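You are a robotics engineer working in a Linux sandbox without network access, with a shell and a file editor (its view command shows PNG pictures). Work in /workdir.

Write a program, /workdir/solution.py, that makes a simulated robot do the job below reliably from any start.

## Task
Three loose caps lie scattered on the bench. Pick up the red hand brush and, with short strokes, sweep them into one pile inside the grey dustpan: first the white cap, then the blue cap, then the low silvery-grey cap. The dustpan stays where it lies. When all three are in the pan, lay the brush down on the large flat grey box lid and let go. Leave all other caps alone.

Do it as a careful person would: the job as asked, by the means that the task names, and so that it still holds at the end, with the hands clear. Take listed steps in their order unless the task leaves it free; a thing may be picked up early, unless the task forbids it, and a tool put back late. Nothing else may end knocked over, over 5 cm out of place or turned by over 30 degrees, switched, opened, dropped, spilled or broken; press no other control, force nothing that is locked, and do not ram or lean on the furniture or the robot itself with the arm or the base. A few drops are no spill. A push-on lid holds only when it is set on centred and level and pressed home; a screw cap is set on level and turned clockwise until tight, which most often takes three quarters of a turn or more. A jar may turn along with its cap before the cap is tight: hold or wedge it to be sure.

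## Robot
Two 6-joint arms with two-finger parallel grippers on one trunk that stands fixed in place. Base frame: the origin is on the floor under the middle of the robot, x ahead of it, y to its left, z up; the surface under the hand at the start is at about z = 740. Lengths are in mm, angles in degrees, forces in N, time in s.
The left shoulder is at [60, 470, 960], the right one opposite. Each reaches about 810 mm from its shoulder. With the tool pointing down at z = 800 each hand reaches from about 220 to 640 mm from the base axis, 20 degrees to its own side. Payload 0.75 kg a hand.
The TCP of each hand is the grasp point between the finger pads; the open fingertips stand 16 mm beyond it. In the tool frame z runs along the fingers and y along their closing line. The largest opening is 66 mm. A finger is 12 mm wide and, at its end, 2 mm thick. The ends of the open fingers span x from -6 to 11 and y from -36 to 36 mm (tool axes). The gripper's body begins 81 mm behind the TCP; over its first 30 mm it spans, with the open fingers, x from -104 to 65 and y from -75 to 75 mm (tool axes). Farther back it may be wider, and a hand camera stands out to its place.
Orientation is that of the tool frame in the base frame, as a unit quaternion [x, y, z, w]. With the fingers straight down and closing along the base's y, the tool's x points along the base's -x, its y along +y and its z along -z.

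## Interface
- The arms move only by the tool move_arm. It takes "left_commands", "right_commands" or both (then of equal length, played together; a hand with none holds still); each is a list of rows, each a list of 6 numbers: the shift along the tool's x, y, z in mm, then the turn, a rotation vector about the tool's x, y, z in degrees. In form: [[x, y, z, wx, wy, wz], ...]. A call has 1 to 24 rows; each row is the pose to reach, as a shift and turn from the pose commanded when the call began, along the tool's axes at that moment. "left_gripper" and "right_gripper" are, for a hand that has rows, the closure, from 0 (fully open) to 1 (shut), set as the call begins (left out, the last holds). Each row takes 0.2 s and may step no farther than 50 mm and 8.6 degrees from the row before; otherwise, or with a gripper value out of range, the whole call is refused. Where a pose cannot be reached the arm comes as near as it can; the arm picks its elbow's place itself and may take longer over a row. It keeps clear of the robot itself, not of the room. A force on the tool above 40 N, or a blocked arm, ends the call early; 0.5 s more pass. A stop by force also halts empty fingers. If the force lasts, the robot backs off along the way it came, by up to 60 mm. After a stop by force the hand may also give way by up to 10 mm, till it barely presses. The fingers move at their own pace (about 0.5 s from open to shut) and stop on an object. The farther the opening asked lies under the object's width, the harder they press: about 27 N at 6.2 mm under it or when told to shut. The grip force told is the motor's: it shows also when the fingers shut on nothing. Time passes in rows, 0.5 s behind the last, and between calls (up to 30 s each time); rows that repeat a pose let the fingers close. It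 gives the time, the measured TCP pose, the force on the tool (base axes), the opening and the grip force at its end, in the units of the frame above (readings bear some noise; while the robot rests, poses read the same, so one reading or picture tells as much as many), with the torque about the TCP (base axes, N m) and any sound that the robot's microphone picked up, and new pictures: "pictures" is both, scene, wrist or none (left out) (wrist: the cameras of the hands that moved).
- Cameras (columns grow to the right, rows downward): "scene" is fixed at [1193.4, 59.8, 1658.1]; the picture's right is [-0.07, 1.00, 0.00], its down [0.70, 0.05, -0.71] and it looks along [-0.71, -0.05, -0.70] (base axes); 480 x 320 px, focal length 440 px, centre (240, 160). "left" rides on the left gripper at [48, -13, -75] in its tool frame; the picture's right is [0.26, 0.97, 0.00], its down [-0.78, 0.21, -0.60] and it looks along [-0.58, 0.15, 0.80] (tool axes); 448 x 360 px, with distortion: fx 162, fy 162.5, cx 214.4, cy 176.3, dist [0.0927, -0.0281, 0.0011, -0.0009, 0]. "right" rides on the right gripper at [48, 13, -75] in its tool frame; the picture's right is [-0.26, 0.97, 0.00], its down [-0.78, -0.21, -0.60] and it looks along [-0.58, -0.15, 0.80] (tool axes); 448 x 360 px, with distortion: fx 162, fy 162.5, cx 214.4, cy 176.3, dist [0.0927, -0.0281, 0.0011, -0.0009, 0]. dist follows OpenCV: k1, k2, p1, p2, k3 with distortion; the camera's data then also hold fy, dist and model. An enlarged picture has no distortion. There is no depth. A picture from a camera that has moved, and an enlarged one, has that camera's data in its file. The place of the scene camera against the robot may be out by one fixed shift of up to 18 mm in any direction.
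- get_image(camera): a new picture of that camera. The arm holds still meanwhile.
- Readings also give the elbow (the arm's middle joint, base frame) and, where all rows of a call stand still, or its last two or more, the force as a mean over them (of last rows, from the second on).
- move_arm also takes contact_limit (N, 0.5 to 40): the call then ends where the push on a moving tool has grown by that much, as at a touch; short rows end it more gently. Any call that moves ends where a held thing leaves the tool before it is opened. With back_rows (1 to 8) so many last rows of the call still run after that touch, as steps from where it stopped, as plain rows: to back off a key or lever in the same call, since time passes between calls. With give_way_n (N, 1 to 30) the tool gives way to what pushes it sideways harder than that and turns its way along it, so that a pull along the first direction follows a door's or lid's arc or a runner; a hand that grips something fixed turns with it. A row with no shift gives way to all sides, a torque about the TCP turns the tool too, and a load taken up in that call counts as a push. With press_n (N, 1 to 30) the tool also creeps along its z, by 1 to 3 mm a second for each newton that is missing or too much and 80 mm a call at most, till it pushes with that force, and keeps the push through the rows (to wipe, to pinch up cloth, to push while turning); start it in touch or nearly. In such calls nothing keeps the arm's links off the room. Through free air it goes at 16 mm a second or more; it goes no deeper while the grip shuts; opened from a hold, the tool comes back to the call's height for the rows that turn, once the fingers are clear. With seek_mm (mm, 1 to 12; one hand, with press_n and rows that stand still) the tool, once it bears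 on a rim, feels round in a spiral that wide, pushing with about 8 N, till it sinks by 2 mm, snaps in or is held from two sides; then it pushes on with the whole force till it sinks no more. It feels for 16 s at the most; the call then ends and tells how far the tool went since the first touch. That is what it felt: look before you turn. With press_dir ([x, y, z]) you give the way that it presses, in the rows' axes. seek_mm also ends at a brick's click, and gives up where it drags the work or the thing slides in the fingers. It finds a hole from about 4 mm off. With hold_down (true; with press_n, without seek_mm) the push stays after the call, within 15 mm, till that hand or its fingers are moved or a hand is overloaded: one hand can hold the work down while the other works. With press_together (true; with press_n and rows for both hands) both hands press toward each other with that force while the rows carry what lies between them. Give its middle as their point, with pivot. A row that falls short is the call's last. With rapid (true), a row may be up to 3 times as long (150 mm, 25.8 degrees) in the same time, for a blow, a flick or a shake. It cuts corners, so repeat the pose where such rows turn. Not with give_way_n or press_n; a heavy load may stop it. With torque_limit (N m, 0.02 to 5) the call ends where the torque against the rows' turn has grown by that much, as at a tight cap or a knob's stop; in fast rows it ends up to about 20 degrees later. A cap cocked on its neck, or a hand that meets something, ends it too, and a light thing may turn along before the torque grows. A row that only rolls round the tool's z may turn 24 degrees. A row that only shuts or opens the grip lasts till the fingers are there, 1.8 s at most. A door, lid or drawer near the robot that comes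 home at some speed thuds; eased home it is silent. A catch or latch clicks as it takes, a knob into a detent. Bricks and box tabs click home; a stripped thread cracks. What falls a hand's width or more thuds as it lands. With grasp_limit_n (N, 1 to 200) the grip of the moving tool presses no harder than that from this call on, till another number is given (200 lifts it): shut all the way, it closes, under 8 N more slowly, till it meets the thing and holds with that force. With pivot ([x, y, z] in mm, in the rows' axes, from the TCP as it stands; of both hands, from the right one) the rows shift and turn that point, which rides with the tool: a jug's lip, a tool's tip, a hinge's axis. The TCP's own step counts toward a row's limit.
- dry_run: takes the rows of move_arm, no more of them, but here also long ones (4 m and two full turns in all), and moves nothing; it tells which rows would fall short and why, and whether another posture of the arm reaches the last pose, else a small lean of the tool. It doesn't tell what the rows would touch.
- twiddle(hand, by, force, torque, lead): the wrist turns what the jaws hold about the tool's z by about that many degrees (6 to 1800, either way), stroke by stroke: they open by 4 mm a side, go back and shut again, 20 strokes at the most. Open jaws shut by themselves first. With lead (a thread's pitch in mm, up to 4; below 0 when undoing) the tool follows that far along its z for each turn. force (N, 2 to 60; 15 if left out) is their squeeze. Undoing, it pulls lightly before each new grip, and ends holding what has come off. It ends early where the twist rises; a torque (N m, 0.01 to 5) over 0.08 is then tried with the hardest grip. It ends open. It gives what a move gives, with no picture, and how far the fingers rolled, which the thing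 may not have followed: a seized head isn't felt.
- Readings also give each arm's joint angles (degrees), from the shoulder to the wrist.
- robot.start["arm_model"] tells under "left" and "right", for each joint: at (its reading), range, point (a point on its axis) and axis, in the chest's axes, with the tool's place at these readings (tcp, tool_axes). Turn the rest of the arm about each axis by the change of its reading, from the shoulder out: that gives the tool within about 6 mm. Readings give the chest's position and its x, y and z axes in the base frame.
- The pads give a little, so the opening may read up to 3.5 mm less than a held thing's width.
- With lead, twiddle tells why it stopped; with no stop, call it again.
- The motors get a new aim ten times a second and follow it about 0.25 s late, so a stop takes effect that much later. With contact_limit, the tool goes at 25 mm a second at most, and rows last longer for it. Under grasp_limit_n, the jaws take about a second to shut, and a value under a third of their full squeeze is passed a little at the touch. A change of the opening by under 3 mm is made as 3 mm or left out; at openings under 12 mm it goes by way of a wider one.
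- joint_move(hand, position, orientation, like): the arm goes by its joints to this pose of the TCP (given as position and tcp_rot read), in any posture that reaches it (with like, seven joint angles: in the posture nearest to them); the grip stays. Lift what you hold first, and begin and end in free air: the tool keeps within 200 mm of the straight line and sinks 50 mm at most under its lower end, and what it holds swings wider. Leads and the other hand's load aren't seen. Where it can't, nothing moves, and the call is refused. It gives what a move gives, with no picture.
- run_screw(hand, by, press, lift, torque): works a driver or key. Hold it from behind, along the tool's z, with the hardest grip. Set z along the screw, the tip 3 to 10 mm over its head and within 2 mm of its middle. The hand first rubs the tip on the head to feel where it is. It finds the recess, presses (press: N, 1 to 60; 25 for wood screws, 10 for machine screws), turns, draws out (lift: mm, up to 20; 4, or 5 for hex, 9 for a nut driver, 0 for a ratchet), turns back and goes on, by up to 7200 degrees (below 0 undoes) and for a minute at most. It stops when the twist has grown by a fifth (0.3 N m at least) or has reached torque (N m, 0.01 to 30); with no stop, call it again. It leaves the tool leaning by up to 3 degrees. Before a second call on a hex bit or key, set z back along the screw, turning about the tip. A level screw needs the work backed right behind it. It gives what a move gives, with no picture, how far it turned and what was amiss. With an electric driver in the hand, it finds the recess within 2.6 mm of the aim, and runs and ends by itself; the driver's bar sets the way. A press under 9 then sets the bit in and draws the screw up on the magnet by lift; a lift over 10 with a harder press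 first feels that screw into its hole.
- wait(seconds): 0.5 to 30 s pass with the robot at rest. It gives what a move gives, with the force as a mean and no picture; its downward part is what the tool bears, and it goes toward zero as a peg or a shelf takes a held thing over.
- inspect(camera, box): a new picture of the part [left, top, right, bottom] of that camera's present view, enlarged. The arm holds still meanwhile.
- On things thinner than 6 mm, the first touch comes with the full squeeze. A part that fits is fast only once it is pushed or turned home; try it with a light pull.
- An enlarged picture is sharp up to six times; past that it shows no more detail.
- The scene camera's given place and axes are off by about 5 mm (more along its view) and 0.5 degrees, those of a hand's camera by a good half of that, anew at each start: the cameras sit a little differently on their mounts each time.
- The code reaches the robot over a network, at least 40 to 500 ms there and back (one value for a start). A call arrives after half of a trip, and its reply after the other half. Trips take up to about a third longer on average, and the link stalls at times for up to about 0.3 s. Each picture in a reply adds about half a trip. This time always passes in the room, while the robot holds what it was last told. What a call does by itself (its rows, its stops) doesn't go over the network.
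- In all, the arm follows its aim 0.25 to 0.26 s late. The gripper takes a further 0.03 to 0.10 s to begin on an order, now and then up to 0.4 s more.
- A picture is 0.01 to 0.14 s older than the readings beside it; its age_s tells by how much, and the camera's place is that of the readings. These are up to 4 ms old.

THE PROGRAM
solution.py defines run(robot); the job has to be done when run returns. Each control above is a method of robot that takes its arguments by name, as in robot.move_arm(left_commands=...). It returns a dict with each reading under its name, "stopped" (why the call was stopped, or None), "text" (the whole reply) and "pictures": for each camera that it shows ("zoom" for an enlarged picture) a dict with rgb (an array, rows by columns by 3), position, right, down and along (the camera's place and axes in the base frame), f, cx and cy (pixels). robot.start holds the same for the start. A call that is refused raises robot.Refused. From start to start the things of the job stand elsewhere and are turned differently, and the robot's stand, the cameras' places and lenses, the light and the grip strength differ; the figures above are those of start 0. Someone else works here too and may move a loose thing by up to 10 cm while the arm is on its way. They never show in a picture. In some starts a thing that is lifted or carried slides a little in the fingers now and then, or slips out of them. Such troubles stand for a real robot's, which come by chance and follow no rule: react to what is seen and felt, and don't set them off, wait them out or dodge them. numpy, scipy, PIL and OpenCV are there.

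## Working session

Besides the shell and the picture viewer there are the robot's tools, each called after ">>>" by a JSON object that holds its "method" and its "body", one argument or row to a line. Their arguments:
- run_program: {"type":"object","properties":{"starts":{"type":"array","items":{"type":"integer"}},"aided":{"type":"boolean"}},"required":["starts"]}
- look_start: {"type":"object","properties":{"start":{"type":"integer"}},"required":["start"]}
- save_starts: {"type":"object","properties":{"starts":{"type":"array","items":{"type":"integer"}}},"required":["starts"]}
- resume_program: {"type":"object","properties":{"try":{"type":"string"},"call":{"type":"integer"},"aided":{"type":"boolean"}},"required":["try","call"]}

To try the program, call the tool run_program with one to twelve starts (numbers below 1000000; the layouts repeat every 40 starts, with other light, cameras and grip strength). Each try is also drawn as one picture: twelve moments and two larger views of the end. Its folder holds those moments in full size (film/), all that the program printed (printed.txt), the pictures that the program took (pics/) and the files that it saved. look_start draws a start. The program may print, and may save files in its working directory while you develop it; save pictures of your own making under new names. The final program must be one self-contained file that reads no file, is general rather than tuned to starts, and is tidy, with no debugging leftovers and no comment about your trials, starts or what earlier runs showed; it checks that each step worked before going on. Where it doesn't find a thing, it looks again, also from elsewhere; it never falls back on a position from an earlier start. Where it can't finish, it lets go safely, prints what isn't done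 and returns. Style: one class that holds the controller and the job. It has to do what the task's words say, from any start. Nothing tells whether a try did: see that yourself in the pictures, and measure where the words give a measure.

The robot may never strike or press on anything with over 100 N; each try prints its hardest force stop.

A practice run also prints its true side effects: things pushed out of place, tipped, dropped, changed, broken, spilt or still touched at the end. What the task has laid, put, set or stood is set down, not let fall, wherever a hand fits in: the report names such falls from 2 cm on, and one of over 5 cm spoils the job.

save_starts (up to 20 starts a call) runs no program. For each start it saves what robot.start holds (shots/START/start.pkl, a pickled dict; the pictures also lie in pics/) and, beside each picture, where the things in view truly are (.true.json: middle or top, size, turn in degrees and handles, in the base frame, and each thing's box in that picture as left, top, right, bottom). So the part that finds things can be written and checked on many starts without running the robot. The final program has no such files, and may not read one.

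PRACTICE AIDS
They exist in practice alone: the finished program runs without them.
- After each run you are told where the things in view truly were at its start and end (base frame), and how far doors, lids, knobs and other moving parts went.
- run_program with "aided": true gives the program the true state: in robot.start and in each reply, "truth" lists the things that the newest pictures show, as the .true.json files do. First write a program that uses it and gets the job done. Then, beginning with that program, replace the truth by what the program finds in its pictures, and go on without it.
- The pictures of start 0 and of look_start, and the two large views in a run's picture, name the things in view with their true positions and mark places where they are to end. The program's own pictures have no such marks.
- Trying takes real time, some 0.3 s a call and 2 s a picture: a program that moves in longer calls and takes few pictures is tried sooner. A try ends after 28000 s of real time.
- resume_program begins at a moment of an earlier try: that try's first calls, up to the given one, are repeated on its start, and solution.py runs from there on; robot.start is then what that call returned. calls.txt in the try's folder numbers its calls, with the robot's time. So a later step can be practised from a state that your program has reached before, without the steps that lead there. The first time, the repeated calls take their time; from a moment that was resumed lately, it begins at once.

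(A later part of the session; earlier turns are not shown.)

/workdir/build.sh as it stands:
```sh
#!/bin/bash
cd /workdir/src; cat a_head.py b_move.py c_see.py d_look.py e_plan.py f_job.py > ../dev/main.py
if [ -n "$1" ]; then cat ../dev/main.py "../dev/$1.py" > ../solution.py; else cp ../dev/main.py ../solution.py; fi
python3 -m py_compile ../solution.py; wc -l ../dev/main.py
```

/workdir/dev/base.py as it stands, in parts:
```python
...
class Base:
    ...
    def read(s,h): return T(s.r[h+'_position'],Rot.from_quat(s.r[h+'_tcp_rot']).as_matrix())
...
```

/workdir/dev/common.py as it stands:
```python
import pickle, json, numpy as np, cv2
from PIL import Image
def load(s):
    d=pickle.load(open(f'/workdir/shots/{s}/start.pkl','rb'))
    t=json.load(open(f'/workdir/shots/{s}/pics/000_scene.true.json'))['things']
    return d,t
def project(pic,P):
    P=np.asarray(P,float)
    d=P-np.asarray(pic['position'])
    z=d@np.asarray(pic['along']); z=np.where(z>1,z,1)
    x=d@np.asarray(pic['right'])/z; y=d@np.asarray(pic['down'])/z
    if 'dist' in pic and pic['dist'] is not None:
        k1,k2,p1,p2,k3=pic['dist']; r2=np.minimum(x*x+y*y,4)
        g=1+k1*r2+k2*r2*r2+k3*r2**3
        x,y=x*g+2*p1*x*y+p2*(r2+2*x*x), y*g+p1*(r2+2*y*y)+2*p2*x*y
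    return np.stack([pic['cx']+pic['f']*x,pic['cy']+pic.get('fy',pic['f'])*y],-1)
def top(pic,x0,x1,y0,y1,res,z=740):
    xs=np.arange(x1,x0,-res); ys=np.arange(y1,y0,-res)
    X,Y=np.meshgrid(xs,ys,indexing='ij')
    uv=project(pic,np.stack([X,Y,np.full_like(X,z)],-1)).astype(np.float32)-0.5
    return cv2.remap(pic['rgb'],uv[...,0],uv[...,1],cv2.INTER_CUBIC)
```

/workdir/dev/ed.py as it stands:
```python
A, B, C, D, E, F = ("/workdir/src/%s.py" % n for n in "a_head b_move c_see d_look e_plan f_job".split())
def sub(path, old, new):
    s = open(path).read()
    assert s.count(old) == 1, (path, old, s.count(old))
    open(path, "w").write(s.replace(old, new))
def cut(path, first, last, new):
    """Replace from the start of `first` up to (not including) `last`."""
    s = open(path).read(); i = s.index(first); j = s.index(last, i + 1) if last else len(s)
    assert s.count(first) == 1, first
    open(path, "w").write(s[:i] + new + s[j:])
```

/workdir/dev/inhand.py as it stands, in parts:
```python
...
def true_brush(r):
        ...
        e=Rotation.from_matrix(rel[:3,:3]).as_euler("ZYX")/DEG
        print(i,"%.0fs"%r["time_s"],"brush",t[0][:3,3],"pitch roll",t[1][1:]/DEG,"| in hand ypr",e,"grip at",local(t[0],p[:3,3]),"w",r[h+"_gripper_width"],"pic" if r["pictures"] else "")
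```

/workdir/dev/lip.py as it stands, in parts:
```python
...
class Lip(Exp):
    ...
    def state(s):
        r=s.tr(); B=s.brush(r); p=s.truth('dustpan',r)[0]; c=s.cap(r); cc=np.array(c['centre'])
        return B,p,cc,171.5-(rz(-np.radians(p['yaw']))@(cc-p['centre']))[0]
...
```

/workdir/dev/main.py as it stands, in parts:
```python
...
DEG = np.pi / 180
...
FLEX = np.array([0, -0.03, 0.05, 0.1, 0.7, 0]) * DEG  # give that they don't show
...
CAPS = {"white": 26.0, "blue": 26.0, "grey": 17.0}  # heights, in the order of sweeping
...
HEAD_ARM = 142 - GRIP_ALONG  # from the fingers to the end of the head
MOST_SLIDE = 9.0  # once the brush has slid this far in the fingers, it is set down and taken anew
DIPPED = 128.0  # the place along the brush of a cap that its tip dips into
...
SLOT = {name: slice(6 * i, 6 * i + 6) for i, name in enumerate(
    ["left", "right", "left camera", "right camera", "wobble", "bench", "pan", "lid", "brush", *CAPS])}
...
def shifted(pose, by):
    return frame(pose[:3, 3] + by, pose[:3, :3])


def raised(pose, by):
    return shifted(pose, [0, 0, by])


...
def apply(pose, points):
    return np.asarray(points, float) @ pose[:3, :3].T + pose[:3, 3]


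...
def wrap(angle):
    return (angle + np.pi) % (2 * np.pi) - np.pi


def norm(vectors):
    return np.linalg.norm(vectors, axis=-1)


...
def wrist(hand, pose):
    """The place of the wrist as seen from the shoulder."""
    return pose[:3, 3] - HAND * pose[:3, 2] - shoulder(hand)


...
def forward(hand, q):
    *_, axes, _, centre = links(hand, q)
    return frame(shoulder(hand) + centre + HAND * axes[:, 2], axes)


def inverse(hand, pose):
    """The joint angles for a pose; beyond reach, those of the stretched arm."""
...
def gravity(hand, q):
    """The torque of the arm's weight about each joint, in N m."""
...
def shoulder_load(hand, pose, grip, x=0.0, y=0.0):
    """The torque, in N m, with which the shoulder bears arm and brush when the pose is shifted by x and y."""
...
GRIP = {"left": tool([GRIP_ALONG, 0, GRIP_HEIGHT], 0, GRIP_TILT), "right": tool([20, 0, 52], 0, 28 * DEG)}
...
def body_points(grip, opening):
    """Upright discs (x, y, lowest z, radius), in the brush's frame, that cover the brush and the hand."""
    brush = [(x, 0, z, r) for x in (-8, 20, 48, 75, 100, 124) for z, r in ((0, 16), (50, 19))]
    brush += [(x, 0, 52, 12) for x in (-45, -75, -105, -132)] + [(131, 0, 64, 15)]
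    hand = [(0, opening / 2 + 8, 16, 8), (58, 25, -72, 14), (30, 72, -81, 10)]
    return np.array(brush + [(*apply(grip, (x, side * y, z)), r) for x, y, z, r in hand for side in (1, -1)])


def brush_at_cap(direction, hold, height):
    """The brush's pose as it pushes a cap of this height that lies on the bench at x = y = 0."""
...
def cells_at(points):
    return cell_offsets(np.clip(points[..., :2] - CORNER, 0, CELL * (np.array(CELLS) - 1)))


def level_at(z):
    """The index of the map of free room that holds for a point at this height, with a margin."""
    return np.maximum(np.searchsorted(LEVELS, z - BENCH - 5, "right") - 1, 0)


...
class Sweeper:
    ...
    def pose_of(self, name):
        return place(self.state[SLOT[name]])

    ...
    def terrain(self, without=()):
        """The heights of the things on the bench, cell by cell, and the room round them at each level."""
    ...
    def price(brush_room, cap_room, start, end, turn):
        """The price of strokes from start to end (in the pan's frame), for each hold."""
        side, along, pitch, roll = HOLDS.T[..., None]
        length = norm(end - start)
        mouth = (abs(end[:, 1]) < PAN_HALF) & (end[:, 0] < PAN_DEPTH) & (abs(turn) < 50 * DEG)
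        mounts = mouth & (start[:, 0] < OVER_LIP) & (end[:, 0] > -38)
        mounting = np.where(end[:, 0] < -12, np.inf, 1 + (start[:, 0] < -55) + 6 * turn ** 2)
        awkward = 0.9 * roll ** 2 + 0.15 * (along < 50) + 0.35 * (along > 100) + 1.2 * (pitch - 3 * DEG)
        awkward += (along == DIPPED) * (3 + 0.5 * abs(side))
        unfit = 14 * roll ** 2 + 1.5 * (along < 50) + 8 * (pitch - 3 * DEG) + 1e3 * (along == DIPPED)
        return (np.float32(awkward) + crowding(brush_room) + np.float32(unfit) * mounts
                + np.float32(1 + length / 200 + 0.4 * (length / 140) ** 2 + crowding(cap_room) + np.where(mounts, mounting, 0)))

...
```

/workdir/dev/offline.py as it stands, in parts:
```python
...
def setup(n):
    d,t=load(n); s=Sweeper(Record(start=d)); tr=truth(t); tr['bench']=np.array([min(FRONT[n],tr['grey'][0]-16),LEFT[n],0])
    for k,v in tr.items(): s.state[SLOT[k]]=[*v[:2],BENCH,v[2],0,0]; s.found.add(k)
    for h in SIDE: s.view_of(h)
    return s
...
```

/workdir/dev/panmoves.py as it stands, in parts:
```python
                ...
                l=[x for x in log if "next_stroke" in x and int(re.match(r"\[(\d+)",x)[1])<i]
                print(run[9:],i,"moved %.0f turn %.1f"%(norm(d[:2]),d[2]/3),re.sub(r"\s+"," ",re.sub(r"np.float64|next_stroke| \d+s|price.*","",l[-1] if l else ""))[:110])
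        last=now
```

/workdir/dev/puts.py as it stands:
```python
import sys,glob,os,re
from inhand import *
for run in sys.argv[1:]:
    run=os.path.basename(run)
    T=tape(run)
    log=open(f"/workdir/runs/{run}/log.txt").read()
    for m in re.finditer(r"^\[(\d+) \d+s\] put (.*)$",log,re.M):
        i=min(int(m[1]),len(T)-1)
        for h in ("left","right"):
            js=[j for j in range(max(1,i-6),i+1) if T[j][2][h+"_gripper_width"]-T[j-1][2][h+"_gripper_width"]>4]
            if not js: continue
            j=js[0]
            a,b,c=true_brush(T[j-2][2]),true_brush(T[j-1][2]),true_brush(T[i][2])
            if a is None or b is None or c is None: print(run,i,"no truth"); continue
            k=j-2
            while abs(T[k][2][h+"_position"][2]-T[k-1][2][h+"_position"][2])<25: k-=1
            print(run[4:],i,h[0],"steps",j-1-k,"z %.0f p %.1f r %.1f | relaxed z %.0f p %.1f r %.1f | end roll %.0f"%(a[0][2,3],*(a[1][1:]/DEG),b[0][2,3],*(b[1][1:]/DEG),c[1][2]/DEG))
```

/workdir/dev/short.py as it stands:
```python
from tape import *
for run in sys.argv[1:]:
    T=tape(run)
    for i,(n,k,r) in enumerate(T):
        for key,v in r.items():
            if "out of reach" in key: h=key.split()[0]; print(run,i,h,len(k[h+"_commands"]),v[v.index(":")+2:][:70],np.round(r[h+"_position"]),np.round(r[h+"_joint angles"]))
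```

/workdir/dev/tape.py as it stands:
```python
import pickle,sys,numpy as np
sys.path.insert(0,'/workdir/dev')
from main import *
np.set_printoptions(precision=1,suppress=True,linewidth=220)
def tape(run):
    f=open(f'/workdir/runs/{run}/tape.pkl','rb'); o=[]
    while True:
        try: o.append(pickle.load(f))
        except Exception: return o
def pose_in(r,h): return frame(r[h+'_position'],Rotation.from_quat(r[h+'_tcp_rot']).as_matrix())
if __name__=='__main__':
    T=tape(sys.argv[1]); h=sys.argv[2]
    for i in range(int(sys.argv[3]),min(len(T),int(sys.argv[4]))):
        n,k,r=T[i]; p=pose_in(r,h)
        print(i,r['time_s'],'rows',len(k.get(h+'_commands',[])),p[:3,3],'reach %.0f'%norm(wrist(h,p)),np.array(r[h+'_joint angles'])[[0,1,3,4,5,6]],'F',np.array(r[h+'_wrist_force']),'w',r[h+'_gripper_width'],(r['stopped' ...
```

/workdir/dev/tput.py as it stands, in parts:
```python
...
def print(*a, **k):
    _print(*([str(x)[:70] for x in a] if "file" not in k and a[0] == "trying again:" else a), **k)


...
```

View /workdir/pics/z.png

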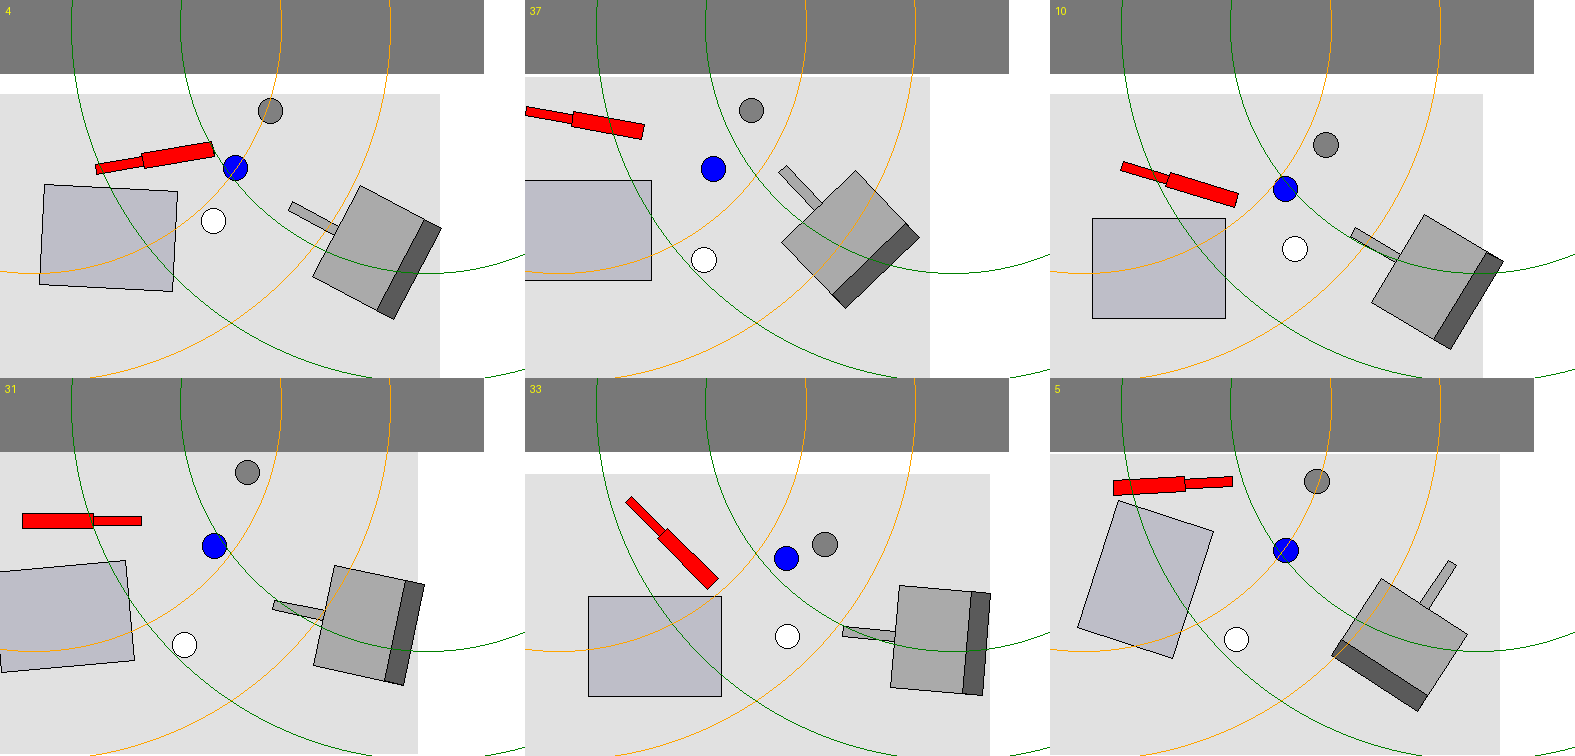

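```bash
cd /workdir/dev && cat > slides.py <<'EOF'
import sys,os
from inhand import *
sizes=[]; calls=0
for run in sys.argv[1:]:
    run=os.path.basename(run); T=tape(run)
    if "state" not in T[-1][2]: continue
    last=T[-1][2]["state"]; prev=None; h="left"; n=0
    for i,(nm,k,r) in enumerate(T):
        w=r["left_gripper_width"]
        if prev is not None and w<8 and r["stopped"]: print(run,i,"DROP at pitch %.1f"%prev,"rows",len(k.get("left_commands",[])),r["stopped"][:18],"z %.0f"%r["left_position"][2])
        if not 20.5<w<22.3: prev=None; continue
        t=true_brush(r)
        if t is None: continue
        q=inverse(h,pose_in(r,h)); p=forward(h,q+last[SLOT[h]]+FLEX*gravity(h,q)); rel=GRIP["left"]@np.linalg.inv(p)@t[0]
        e=Rotation.from_matrix(rel[:3,:3]).as_euler("ZYX")/DEG
        if abs(e[2])>15 or abs(e[1])>25: prev=None; continue
        if prev is not None and prev>-3 and e[1]-prev>1.8 and "left_gripper" not in k: sizes.append(e[1]-prev); n+=1
        prev=e[1]; calls+=1
    print(run[4:],n,end="; ")
print(); print(calls,len(sizes),np.histogram(sizes,[1.8,3,4,5,6,7,8,10,20])[0])
EOF
OMP_NUM_THREADS=1 python3 slides.py ../runs/051_* ../runs/053_* ../runs/056_*; python3 short.py 056_start293 | cut -c1-220; grep -B4 -A6 "isn't where" ../runs/056_start294/log.txt | sed -E 's/np.float64//g; s/ +/ /g' | cut -c1-120
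```

```text
start202 9; start205 0; start215 8; start217 10; start218 0; start221 0; start222 0; start223 7; start229 6; 051_start232 216 DROP at pitch -3.2 rows 7 stopped in row 7 ( z 824
start232 4; start235 2; start236 14; start243 13; start257 2; start258 26; start264 0; 053_start265 251 DROP at pitch 17.1 rows 21 stopped in row 6 ( z 983
start265 16; start266 3; start267 18; start268 0; start270 2; start275 2; start278 14; start279 2; start280 17; start281 20; start282 1; 056_start285 703 DROP at pitch 6.9 rows 6 stopped in row 6 ( z 867
start285 48; start286 0; start287 2; start288 0; start289 1; start291 6; start292 3; start293 1; start294 17; 
5303 274 [134  68  42  15   9   2   4   0]
056_start293 94 left 17 the arm can't take that pose from this posture; short by 5.0 mm and 6. [439. 364. 909.] [ 17.  -3.   0. 135. -21.   9.  51.]
[13 54s] take right w 33.7 seat 0/0
[24 72s] put brush[ 360 -140]/-75/r0/z0 e[-97 -16]/-0.0
[26 80s] look left {'pan': None, 'bench': None, 'lid': True}
[26 80s] check_brush left False brush[ 360 -140]/-75/r0/z0 e[-97 -16]/-0.0
[26 80s] take raised the brush isn't where it was
[28 88s] look right {'pan': None, 'bench': None, 'lid': True}
[29 90s] look right {'pan': True, 'bench': None, 'lid': True}
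[29 90s] search_brush [(78, 90), (43, -90), (89, 180)]
[29 90s] find_brush brush[ 459 -123]/-74/r180/z69 e[2 1]/1.5
[32 103s] look left {'pan': None, 'bench': None, 'lid': True}
[32 103s] check_brush left True brush[ 458 -122]/-74/r180/z69 e[1 2]/0.8
```

```bash
cd /workdir/dev && python3 inhand.py 056_start294 right 9 25 | sed -E 's/ +/ /g; s/pitch roll//; s/in hand//; s/ypr \[[^]]*\]//' | cut -c1-130; python3 tape.py 056_start294 right 14 23 | sed -E 's/ +/ /g'; python3 puts.py ../runs/056_* | awk '($9>2.5)||($9<-3.5)||($11>2.5)||($11<-2.5)||($NF>5)||($NF<-5)'; python3 puts.py ../runs/056_* | wc -l; grep -h "take right" ../runs/05[136]_*/log.txt | awk '{print $6}' | sort -n | tr '\n' ' '
```

```text
9 45s brush [ 468. -232. 740.]  [ 0. -0.] |   grip at [-47.7 5.3 234.9] w 66.0 pic
10 49s brush [ 468. -232. 740.]  [ 0. -0.] |   grip at [ 37.1 0.6 124.2] w 66.0 
11 50s brush [ 468. -232. 740.]  [ 0. -0.] |   grip at [36.9 3.6 52. ] w 66.0 
12 52s brush [ 466.7 -231.2 740.1]  [ 0. -3.9] |   grip at [36.3 -2.7 51. ] w 33.7 
13 54s brush [ 469.7 -229.2 845.1]  [ 0. -3.9] |   grip at [35.5 -2.9 51.3] w 33.7 
14 59s brush [ 355. -148.2 843.1]  [ 0.8 -4.3] |   grip at [24.6 3.6 53.2] w 33.7 
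15 61s brush [ 354.5 -150. 769.1]  [-0.6 -3.9] |   grip at [23.4 4.2 51.6] w 33.7 
16 62s brush [ 356.8 -148.1 751.1]  [ 0.6 -3.2] |   grip at [23.5 4.3 52.6] w 33.7 
17 64s brush [ 358.1 -149.9 746.1]  [-0.6 -3. ] |   grip at [23.1 4.8 51.1] w 33.7 
18 65s brush [ 360.2 -147.8 742. ]  [-0.5 -2.8] |   grip at [23.7 3.9 51.7] w 33.7 
19 66s brush [ 358. -149.5 740.1]  [-0. -3.1] |   grip at [23.3 4.7 51.6] w 33.7 
20 67s brush [ 368.3 -146.7 740. ]  [0. 1.9] |   grip at [23.1 4.7 51.2] w 33.7 
21 68s brush [ 365.7 -147.3 740. ]  [-0. -2.] |   grip at [23.1 3.9 51.6] w 33.7 
22 69s brush [ 361.1 -148.5 740.5]  [-0.1 -9. ] |   grip at [23.1 2.3 52.1] w 38.7 
23 71s brush [ 361.3 -148. 742.1]  [ -0. -23.] |   grip at [ 23.7 -10.4 49.6] w 65.8 
24 72s brush [ 458.1 -126. 808.9]  [ 3.3 179.2] |   grip at [ 15.6 88.4 -56.8] w 65.7 
14 59.3 rows 24 [ 368.7 -177.2 895. ] reach 450 [ 45.2 19.9 95.3 -3.9 66.1 121.5] F [12.6 11.2 -5.5] w 33.7 
15 61.1 rows 6 [ 366.4 -175.9 819.8] reach 432 [ 45.2 27. 100.1 -3.7 54. 121.3] F [1.7 1.3 3.3] w 33.7 
16 62.3 rows 3 [ 368.1 -175. 802.3] reach 431 [ 45.2 29. 100.7 -3.8 50.9 121.3] F [0.4 0.8 2.3] w 33.7 
17 63.5 rows 3 [ 369.2 -175.2 796.3] reach 432 [ 45. 29.9 100.5 -3.8 50.5 121.4] F [-9.6 -8.4 2. ] w 33.7 
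18 64.7 rows 3 [ 370.5 -173.9 792.9] reach 432 [ 45. 30.4 100.4 -3.9 49.6 121.4] F [-3.1 -2.4 2.2] w 33.7 
19 65.9 rows 3 [ 369. -175.4 790.5] reach 429 [ 45. 30.4 101. -3.9 49. 121.4] F [2.7 2.7 9.8] w 33.7 
20 67.1 rows 3 [ 374.9 -173.3 790.6] reach 432 [ 44.9 30.7 100.4 -4.5 48.4 121.6] F [-3.5 -9. 12.4] w 33.7 
21 68.1 rows 2 [ 375. -173.2 790.6] reach 432 [ 44.8 30.8 100.3 -4.4 48.5 121.6] F [ 3.2 3.7 -2.5] w 33.7 
22 69.3 rows 3 [ 375. -173.2 790.8] reach 432 [ 44.8 30.8 100.3 -4.4 48.6 121.6] F [-2.2 -1.9 -2.3] w 38.7 
start280 241 r steps 6 z 758 p 0.1 r -4.0 | relaxed z 758 p -0.0 r -5.0 | end roll 0
start281 74 l steps 8 z 741 p -0.0 r -5.1 | relaxed z 741 p -0.0 r -4.9 | end roll -0
start281 102 l steps 3 z 740 p 1.3 r -2.7 | relaxed z 742 p 0.7 r -0.9 | end roll -0
start281 191 l steps 9 z 742 p -0.0 r -4.9 | relaxed z 741 p 0.5 r -4.8 | end roll -0
start285 853 r steps 6 z 758 p -0.0 r 3.1 | relaxed z 758 p -0.1 r 2.0 | end roll -0
start294 24 r steps 6 z 740 p 0.0 r 1.9 | relaxed z 740 p -0.0 r -2.0 | end roll 179
87
32.6 32.6 32.6 32.7 33.0 33.2 33.3 33.3 33.4 33.4 33.5 33.6 33.6 33.7 33.7 33.7 33.7 33.7 33.8 33.8 33.9 33.9 33.9 33.9 34.0 34.0 34.0 34.0 34.0 34.0 34.0 34.2 35.3 35.3 35.3 35.4 35.4 35.5 35.5 35.5 35.5 35.5 35.5 35.5 35.5 35.5 35.5 35.5 35.5 35.5 35.5 35.5 35.5 35.5 35.6 35.6 35.6 35.6 35.6 35.6 35.6 35.6 35.6 35.6 35.7 35.7 35.8 
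```

```bash
cd /workdir/dev && cat > kicks.py <<'EOF'
import sys,glob,os,re
from inhand import *
out={"left":[],"right":[]}
for run in sys.argv[1:]:
    run=os.path.basename(run); T=tape(run)
    log=open(f"/workdir/runs/{run}/log.txt").read()
    for m in re.finditer(r"^\[(\d+) \d+s\] put brush",log,re.M):
        i=min(int(m[1]),len(T)-1)
        for h in out:
            js=[j for j in range(max(1,i-4),i+1) if T[j][2][h+"_gripper_width"]-T[j-1][2][h+"_gripper_width"]>3]
            if not js: continue
            j=js[0]; b,c,d=(true_brush(T[k][2]) for k in (j-1,j,i))
            if b is None or c is None or d is None: continue
            out[h].append((abs(b[1][2]/DEG),abs(c[1][2]/DEG),norm((d[0]-b[0])[:2,3]),abs(wrap(d[1][0]-b[1][0]))/DEG))
for h,v in out.items():
    if not v: continue
    v=np.array(v); print(h,len(v))
    for n,col in zip(("roll before","roll ajar","shift","yaw"),v.T): print("  ",n,np.percentile(col,[50,75,90]),np.sort(col)[-5:])
EOF
python3 kicks.py ../runs/055_* ../runs/056_*
```

```text
left 100
   roll before [0.1 1.  1.1] [1.6 2.1 2.5 4.8 4.9]
   roll ajar [0.1 0.1 0.2] [1.  1.9 2.  2.  4. ]
   shift [1.  2.1 3.6] [ 4.8  6.6  7.   7.4 10.4]
   yaw [0.2 0.4 0.9] [1.8 2.5 4.5 5.  6.1]
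right 27
   roll before [1. 1. 2.] [1.9 2.  2.  2.  5. ]
   roll ajar [0.1 1.1 2. ] [2. 2. 2. 2. 9.]
   shift [2.  3.2 4.2] [ 3.4  3.9  4.7  4.7 94.9]
   yaw [0.5 0.8 1.1] [1.  1.  1.1 1.1 1.2]
```

```bash
cd /workdir/dev && cat offline2.py && python3 - <<'EOF'
from ed import *
sub(E,"awkward += (along == DIPPED) * (3 + 0.5 * abs(side))","awkward += (along == DIPPED) * (4 + abs(side) * np.where(pitch < 20 * DEG, 3, 0.7))")
sub(A,"MOST_SLIDE = 9.0","MOST_SLIDE = 10.0")
EOF
cd .. && ./build.sh dbg && cd dev && (OMP_NUM_THREADS=1 python3 offline2.py $(seq 0 2 39) > /tmp/o0.txt 2>&1 & OMP_NUM_THREADS=1 timeout 570 python3 offline2.py $(seq 1 2 39) > /tmp/o1.txt 2>&1; wait; sort -n /tmp/o0.txt /tmp/o1.txt | cut -c1-110)
```

```text
from offline import *
def simulate(n,noise=3,show=False):
    s=setup(n); rng=np.random.default_rng(n); o=[f'{n:2d}']; t=time.time(); s.seats=[(0,0)]; count={"left":0,"right":0}
    def get(hand): s.holder=hand; s.grip=GRIP[hand]
    def do(name,st):
        L=st.length
        if st.mounts: L=st.gap+FLICK_TO/np.cos(st.direction-s.state[SLOT['pan']][3]) if st.gap<LIP_GAP+10 else st.gap-LIP_GAP
        if show: print(s.holder,name,s.spot_of(name)[:2],local(s.pose_of('pan'),s.spot_of(name))[:2],'dir %d turn %d L %d'%(wrap(st.direction)/DEG,wrap(st.direction-s.state[SLOT['pan']][3])/DEG,L),(st.hold/[1,1,DEG,DEG]).round(1),st.mounts,round(st.price,1))
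        s.state[SLOT[name]][:3]+=L*way(st.direction)+np.r_[rng.normal(0,noise,2),0]; count[s.holder]+=1; s.stroke=st
    s.get_brush=get; s.find_cap=lambda n:None; s.sweep_stroke=do
    for name in CAPS:
        count.update(left=0,right=0)
        try: s.persist(lambda:s.sweep_step(name),lambda:name in s.swept,45)
        except RuntimeError as e: o.append(f'{name} FAIL after {count}'); break
        o.append(f'{count["right"] or " "} {count["left"]:2d} {local(s.pose_of("pan"),s.spot_of(name))[:2].round()}')
    print(" | ".join(o),f'{time.time()-t:.0f}s',flush=True)
if __name__=='__main__':
    for n in sys.argv[1:]: simulate(int(n.strip('v')),show='v' in n)
1677 ../dev/main.py
 0 |    6 [146.   4.] |    4 [103.  -3.] |    4 [84. 42.] 19s
 1 |   11 [145.  -3.] |    9 [108. -32.] |    7 [94. 27.] 28s
 2 |    8 [146.  -2.] |    7 [112. -57.] |    6 [87. -9.] 23s
 3 |    8 [142.   4.] |    4 [109. -34.] |    5 [88. 18.] 19s
 4 | white FAIL after {'left': 0, 'right': 0} 3s
 5 | 1  9 [140.  -5.] |    6 [ 88. -20.] |    8 [88. 47.] 24s
 6 |    5 [137. -19.] |    6 [106. -61.] |    9 [ 89. -10.] 20s
 7 |    9 [149.  14.] |    6 [115.  57.] |    9 [86. 15.] 25s
 8 |    5 [148.   8.] |    3 [109.  -9.] |    4 [88. 44.] 18s
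 9 |   10 [139.   7.] |    5 [112. -49.] |    7 [ 91. -12.] 24s
10 | white FAIL after {'left': 0, 'right': 0} 3s
11 |    5 [139. -10.] |    5 [94.  5.] |    8 [ 87. -40.] 20s
12 |    6 [145.   3.] |    4 [112. -44.] |    4 [86. -4.] 18s
13 |   11 [143.  18.] |    8 [105.  51.] |    9 [91. -8.] 28s
14 |    9 [140.   0.] |    6 [111. -43.] |    6 [81. -3.] 24s
15 |   10 [148.   4.] |    8 [108. -28.] |    6 [89. 30.] 25s
16 |    8 [146.   5.] |    5 [106. -33.] |    6 [89. 20.] 21s
17 |   15 [144. -20.] |    8 [100. -32.] |    7 [80. 12.] 29s
18 |   17 [146.   6.] |   14 [104.  60.] |   11 [91.  9.] 38s
19 |    9 [143.  -1.] |    6 [ 98. -41.] |    5 [77.  6.] 22s
20 |    5 [146.   6.] |    3 [102.  42.] |    6 [86. -5.] 18s
21 |    9 [150.   6.] |    8 [104. -21.] |    6 [87. 26.] 25s
22 |    8 [146.  -6.] |    5 [106. -43.] |    5 [86.  7.] 21s
23 |    9 [145.  -4.] |    7 [ 98. -27.] |    8 [82. 18.] 24s
24 | 2  8 [141.  -5.] |    8 [111. -41.] |    7 [75. -5.] 25s
25 |    8 [141.   4.] |    6 [101. -37.] |    5 [90. 22.] 23s
26 |    9 [149.  -4.] |    8 [108. -36.] |    8 [95. 14.] 25s
27 |   10 [144.  -3.] |    5 [ 96. -37.] |    5 [89. 18.] 22s
28 |    5 [141.  -2.] |    4 [106. -45.] |    4 [98.  7.] 18s
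29 | 2  8 [143.  -2.] |    5 [108. -30.] |    5 [85. 12.] 20s
30 |   11 [149.  -4.] |    8 [104. -19.] |    7 [82. 22.] 28s
31 | white FAIL after {'left': 0, 'right': 1} 3s
32 |    7 [140. -10.] |    7 [106. -60.] |    7 [90. -3.] 21s
33 | white FAIL after {'left': 0, 'right': 0} 3s
34 |    8 [140.  -5.] |    6 [111. -50.] |    7 [86. -6.] 23s
35 | 1  7 [141.  -1.] |    7 [ 93. -13.] |    9 [84. 33.] 26s
36 |    9 [136.  -9.] |    7 [109. -45.] |    4 [83. -7.] 23s
37 | white FAIL after {'left': 0, 'right': 1} 4s
38 |    5 [148.  -1.] |    5 [101. -38.] |    6 [81. 11.] 21s
39 |   11 [143.   5.] |    8 [97. -4.] |    8 [ 85. -46.] 29s
```

```bash
cd /workdir && grep -E "next_stroke|find_cap" runs/056_start285/log.txt | sed -E 's/np.float64//g; s/ +/ /g; s/ [0-9]+s\]/]/; s/next_stroke [a-z]+ at//; s/.*find_cap.* e(\[[^]]*\]) pan\[[^]]*\]\/-?[0-9]+ e(\[[^]]*\]).*OFF/   e\1 pe\2 /; s/\. / /g; s/\.0 / /g; s/price.*//' | awk '/^\[/{printf "\n%s",$0; next}{printf "%s",$0}' | sed -n '5,32p' | cut -c1-150
```

```text
[41]  [-67.2 188.3] dir 56 turn -90 L 70 hold [ 1 92 3 -14.]    e[ 0 -14] pe[-3 -7]  along -10 side -10
[62]  [-77.5 128.1] dir 79 turn -68 L 35 hold [ 1 116 3 -14.]    e[10 -1] pe[-2 -8]  along 6 side -7
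[65]  [-66.9 87.6] dir -124 turn 90 L 30 hold [-1 92 3 0.]    e[ 2 -13] pe[-2 -8]  along 4 side 0
[68]  [-67.4 121.9] dir 79 turn -68 L 50 hold [ 1 116 14 -28.]    e[-2 -5] pe[-2 -9]  along -8 side 5
[88]  [-46.3 84.4] dir 56 turn -90 L 55 hold [ 1 128 18 0.]    e[ 1 -5] pe[-1 -9]  along -1 side 10
[91]  [-36.4 30.6] dir 101 turn -45 L 90 hold [ 1 116 14 -28.] MOUNT gap 10    e[-5 -8] pe[-2 -8]  along -8 side -10
[95]  [-26.1 6.4] dir 109 turn -38 L 70 hold [ 1 116 14 -28.] MOUNT gap -4    e[-5 -9] pe[-1 -9]  along -6 side -12
[117]  [-25.2 -9.8] dir -71 turn 142 L 15 hold [-1 92 3 0.]    e[-3 -8] pe[-1 -7]  along -1 side -1
[120]  [-35.7 0 ] dir 101 turn -45 L 70 hold [ 1 116 14 -28.] MOUNT gap 9    e[-4 -3] pe[-1 -7]  along -0 side -15
[124]  [-24 -33.3] dir 49 turn -98 L 15 hold [ 1 60 3 0.]    e[ 2 -5] pe[ 0 -8]  along 2 side -5
[127]  [-30 -49.3] dir 101 turn -45 L 30 hold [ 1 116 3 -14.] MOUNT gap 1    e[ 4 -8] pe[ 0 -8]  along -1 side -7
[131]  [-17.8 -70.4] dir -176 turn 38 L 110 hold [ 2 128 18 0.]    e[ 3 -10] pe[ 1 -8]  along -127 side -1
[136]  [-29.9 -80.9] dir -131 turn 82 L 15 hold [ -1 128 18 0.]    e[ 3 -6] pe[ 1 -8]  along -8 side -4
[139]  [-25.6 -74.4] dir -131 turn 82 L 15 hold [ -1 128 18 0.]    e[ 2 -6] pe[ 1 -8]  along 4 side 7
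[159]  [-28.9 -56 ] dir 101 turn -45 L 25 hold [ 1 116 3 -14.] MOUNT gap -0    e[ 2 -7] pe[-1 -6]  along -3 side -4
[163]  [-17.9 -71.8] dir -176 turn 38 L 115 hold [ 2 128 18 0.]    e[ 0 -6] pe[-1 -6]  along -117 side -0
[187]  [-19.6 -73.6] dir -177 turn 38 L 115 hold [ 2 128 18 0.]    e[ -3 -10] pe[-1 -8]  along -124 side 3
[192]  [-27.8 -77.1] dir -124 turn 90 L 15 hold [ -1 128 18 0.]    e[ 0 -7] pe[-1 -8]  along -0 side 0
[213]  [-28.2 -63.8] dir 101 turn -45 L 25 hold [ 1 116 3 -14.] MOUNT gap -1    e[ 2 -6] pe[-1 -6]  along 2 side -8
[217]  [-17.5 -85.6] dir -176 turn 38 L 115 hold [ 2 128 18 0.]    e[ 3 -7] pe[ 0 -9]  along -110 side -1
[246]  [-10.9 -84.5] dir -176 turn 38 L 105 hold [ 2 128 18 0.]    e[ 5 -11] pe[ 0 -11]  along -111 side 3
[253]  [-15.9 -86.6] dir -177 turn 38 L 115 hold [ 2 128 18 0.]    e[ 22 -20] pe[ 1 -10]  along -41 side 11
[275]  [ 38 -32.9] dir -169 turn 45 L 75 hold [ -1 120 25 -28.]    e[ 3 -7] pe[-1 -9]  along 15 side -12
[295]  [ 56.8 -31 ] dir 146 turn 0 L 85 hold [ 1 120 25 -28.]    e[13 1] pe[ 0 -8]  along -14 side -15
[316]  [127.3 -45.1] stays
[317] find_cap blue[409 8] e[-2 -4] pan[728 215]/146 e[ 0 -7]/-0.8 age 1 seat 4/6 w 21.6
[317]  [150.4 349.7] dir -4 turn -150 L 120 hold [ 1 92 3 -14.]    e[-1 -5] pe[ 0 -7]  along -8 side -0
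[338]  [ 52.9 293.8] dir 11 turn -135 L 105 hold [ 1 60 3 0.]    e[-1 -4] pe[-1 -7]  along -1 side 1
```

```bash
cd /workdir/dev && cat gap.py | cut -c1-220; cat offline.py | head -20 | cut -c1-200; cat > far.py <<'EOF'
import sys, main
from offline import *
# least shoulder load with which the flat brush passes along the far wall
for n in (4,37):
    s=setup(n); pan=s.pose_of("pan"); land=s.terrain(CAPS); yaw=s.state[SLOT["pan"]][3]; grip=GRIP["left"]; body=body_points(grip,21.5)
    print("layout",n)
    for depth in (240,200,160,120,80,40,0):
        best=[]
        for side,along,pitch,roll,turn in product(range(150,260,5),(25,60,92),(3,5,7,10),(0,),(-15,0,15)):
            cap=apply(pan,(depth,side,0))*[1,1,0]; hold=np.array([1,along,pitch*DEG,0])
            brush=shifted(brush_at_cap(yaw+np.pi+turn*DEG,hold,26),cap); pts=apply(brush,body[:,:3])
            room=(land.room[level_at(pts[:,2]),cells_at(pts)]-body[:,3]).min()
            if room>6: best.append((round(float(shoulder_load("left",raised(brush@grip,2),grip)),2),round(norm(wrist("left",brush@grip))),side,along,pitch,turn,round(room)))
        print(depth,sorted(best)[:2])
EOF
python3 far.py
```

```text
from lay import *
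ims=[]
for n in map(int,sys.argv[1:]):
    s=setup(n); s.holder="left"; land=s.terrain(["white"]); c=s.chart("white",land)
    nodes=apply(c.pan,grid((-950,-950),(951,951),10,0)); fin=c.values<500
    spots=nodes[(s.cap_room(land,nodes,0)>0)&(from_shoulder("left",nodes)<900)]
    can=np.array([(s.brush_room(land,spots,d*DEG,26)>2) for d in range(0,360,30)])
    drag=can[:,DRAGS].any((0,1)); push=can[:,~DRAGS].any((0,1))
    def extra(d,P):
        for p in spots[push]: x,y=P(p); d.rectangle([x-2,y-2,x+2,y+2],fill=(255,220,120))
        for p in spots[drag]: x,y=P(p); d.rectangle([x-2,y-2,x+2,y+2],fill=(120,200,255))
        for p in nodes[fin]: x,y=P(p); d.rectangle([x-2,y-2,x+2,y+2],fill=(0,160,0))
    ims.append(np.array(draw(s,n,0.8,extra))[100:,330:900])
Image.fromarray(np.hstack(ims)).save("/workdir/pics/z.png")
import sys,time,pickle; sys.path.insert(0,'/workdir/dev')
from main import *
from common import load
from plantest import LEFT,FRONT
np.set_printoptions(precision=1,suppress=True,linewidth=200)
def truth(tr):
    g=lambda k:[t for t in tr if t['name']==k]; o={}
    r=sorted(g('ribbed cap'),key=lambda c:-c['centre'][0])+g('short-shot cap')
    for n,c in zip(CAPS,r): o[n]=np.array([*c['centre'][:2],0])
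    p=g('dustpan')[0]; a=p['yaw']*DEG; o['pan']=np.array([*(p['centre'][:2]+171.5*way(a)[:2]),a+np.pi])
    for n,k in(('lid','packing box lid'),('brush','hand brush')): p=g(k)[0]; o[n]=np.array([*p['centre'][:2],p['yaw']*DEG])
    return o
def setup(n):
    d,t=load(n); s=Sweeper(Record(start=d)); tr=truth(t); tr['bench']=np.array([min(FRONT[n],tr['grey'][0]-16),LEFT[n],0])
    for k,v in tr.items(): s.state[SLOT[k]]=[*v[:2],BENCH,v[2],0,0]; s.found.add(k)
    for h in SIDE: s.view_of(h)
    return s
def simulate(n,noise=3,show=False):
    s=setup(n); rng=np.random.default_rng(n); o=f'{n:2d}'; t=time.time()
    for name in CAPS:
layout 4
240 [(9.89, 453, 150, 92, 7, 0, 12), (9.95, 465, 150, 92, 10, -15, 14)]
200 [(10.24, 473, 150, 92, 7, 15, 10), (10.34, 478, 155, 92, 7, 15, 11)]
160 [(11.76, 541, 245, 92, 5, 0, 7), (11.8, 543, 180, 25, 5, 0, 7)]
120 [(11.89, 548, 235, 92, 5, 15, 10), (11.9, 548, 180, 25, 5, 0, 8)]
80 [(11.91, 546, 245, 92, 3, 0, 6), (11.92, 546, 170, 25, 3, 15, 6)]
40 [(12.02, 550, 235, 92, 3, 15, 8), (12.07, 553, 205, 60, 3, 15, 10)]
0 [(12.17, 558, 200, 60, 3, 15, 7), (12.21, 559, 235, 92, 3, 15, 8)]
layout 37
240 [(9.8, 449, 150, 92, 7, 0, 12), (9.91, 454, 155, 92, 7, 0, 17)]
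200 [(10.14, 466, 150, 92, 7, 15, 10), (10.24, 471, 155, 92, 7, 15, 10)]
160 [(11.82, 544, 235, 92, 5, 15, 8), (11.85, 546, 180, 25, 5, 0, 7)]
120 [(11.93, 549, 235, 92, 5, 15, 9), (11.98, 551, 205, 60, 5, 15, 11)]
80 [(12.09, 557, 235, 92, 5, 15, 9), (12.14, 559, 180, 25, 3, 0, 9)]
40 [(12.19, 558, 235, 92, 3, 15, 9), (12.25, 562, 205, 60, 3, 15, 11)]
0 [(12.44, 571, 235, 92, 3, 15, 9), (12.52, 575, 205, 60, 3, 15, 11)]
```

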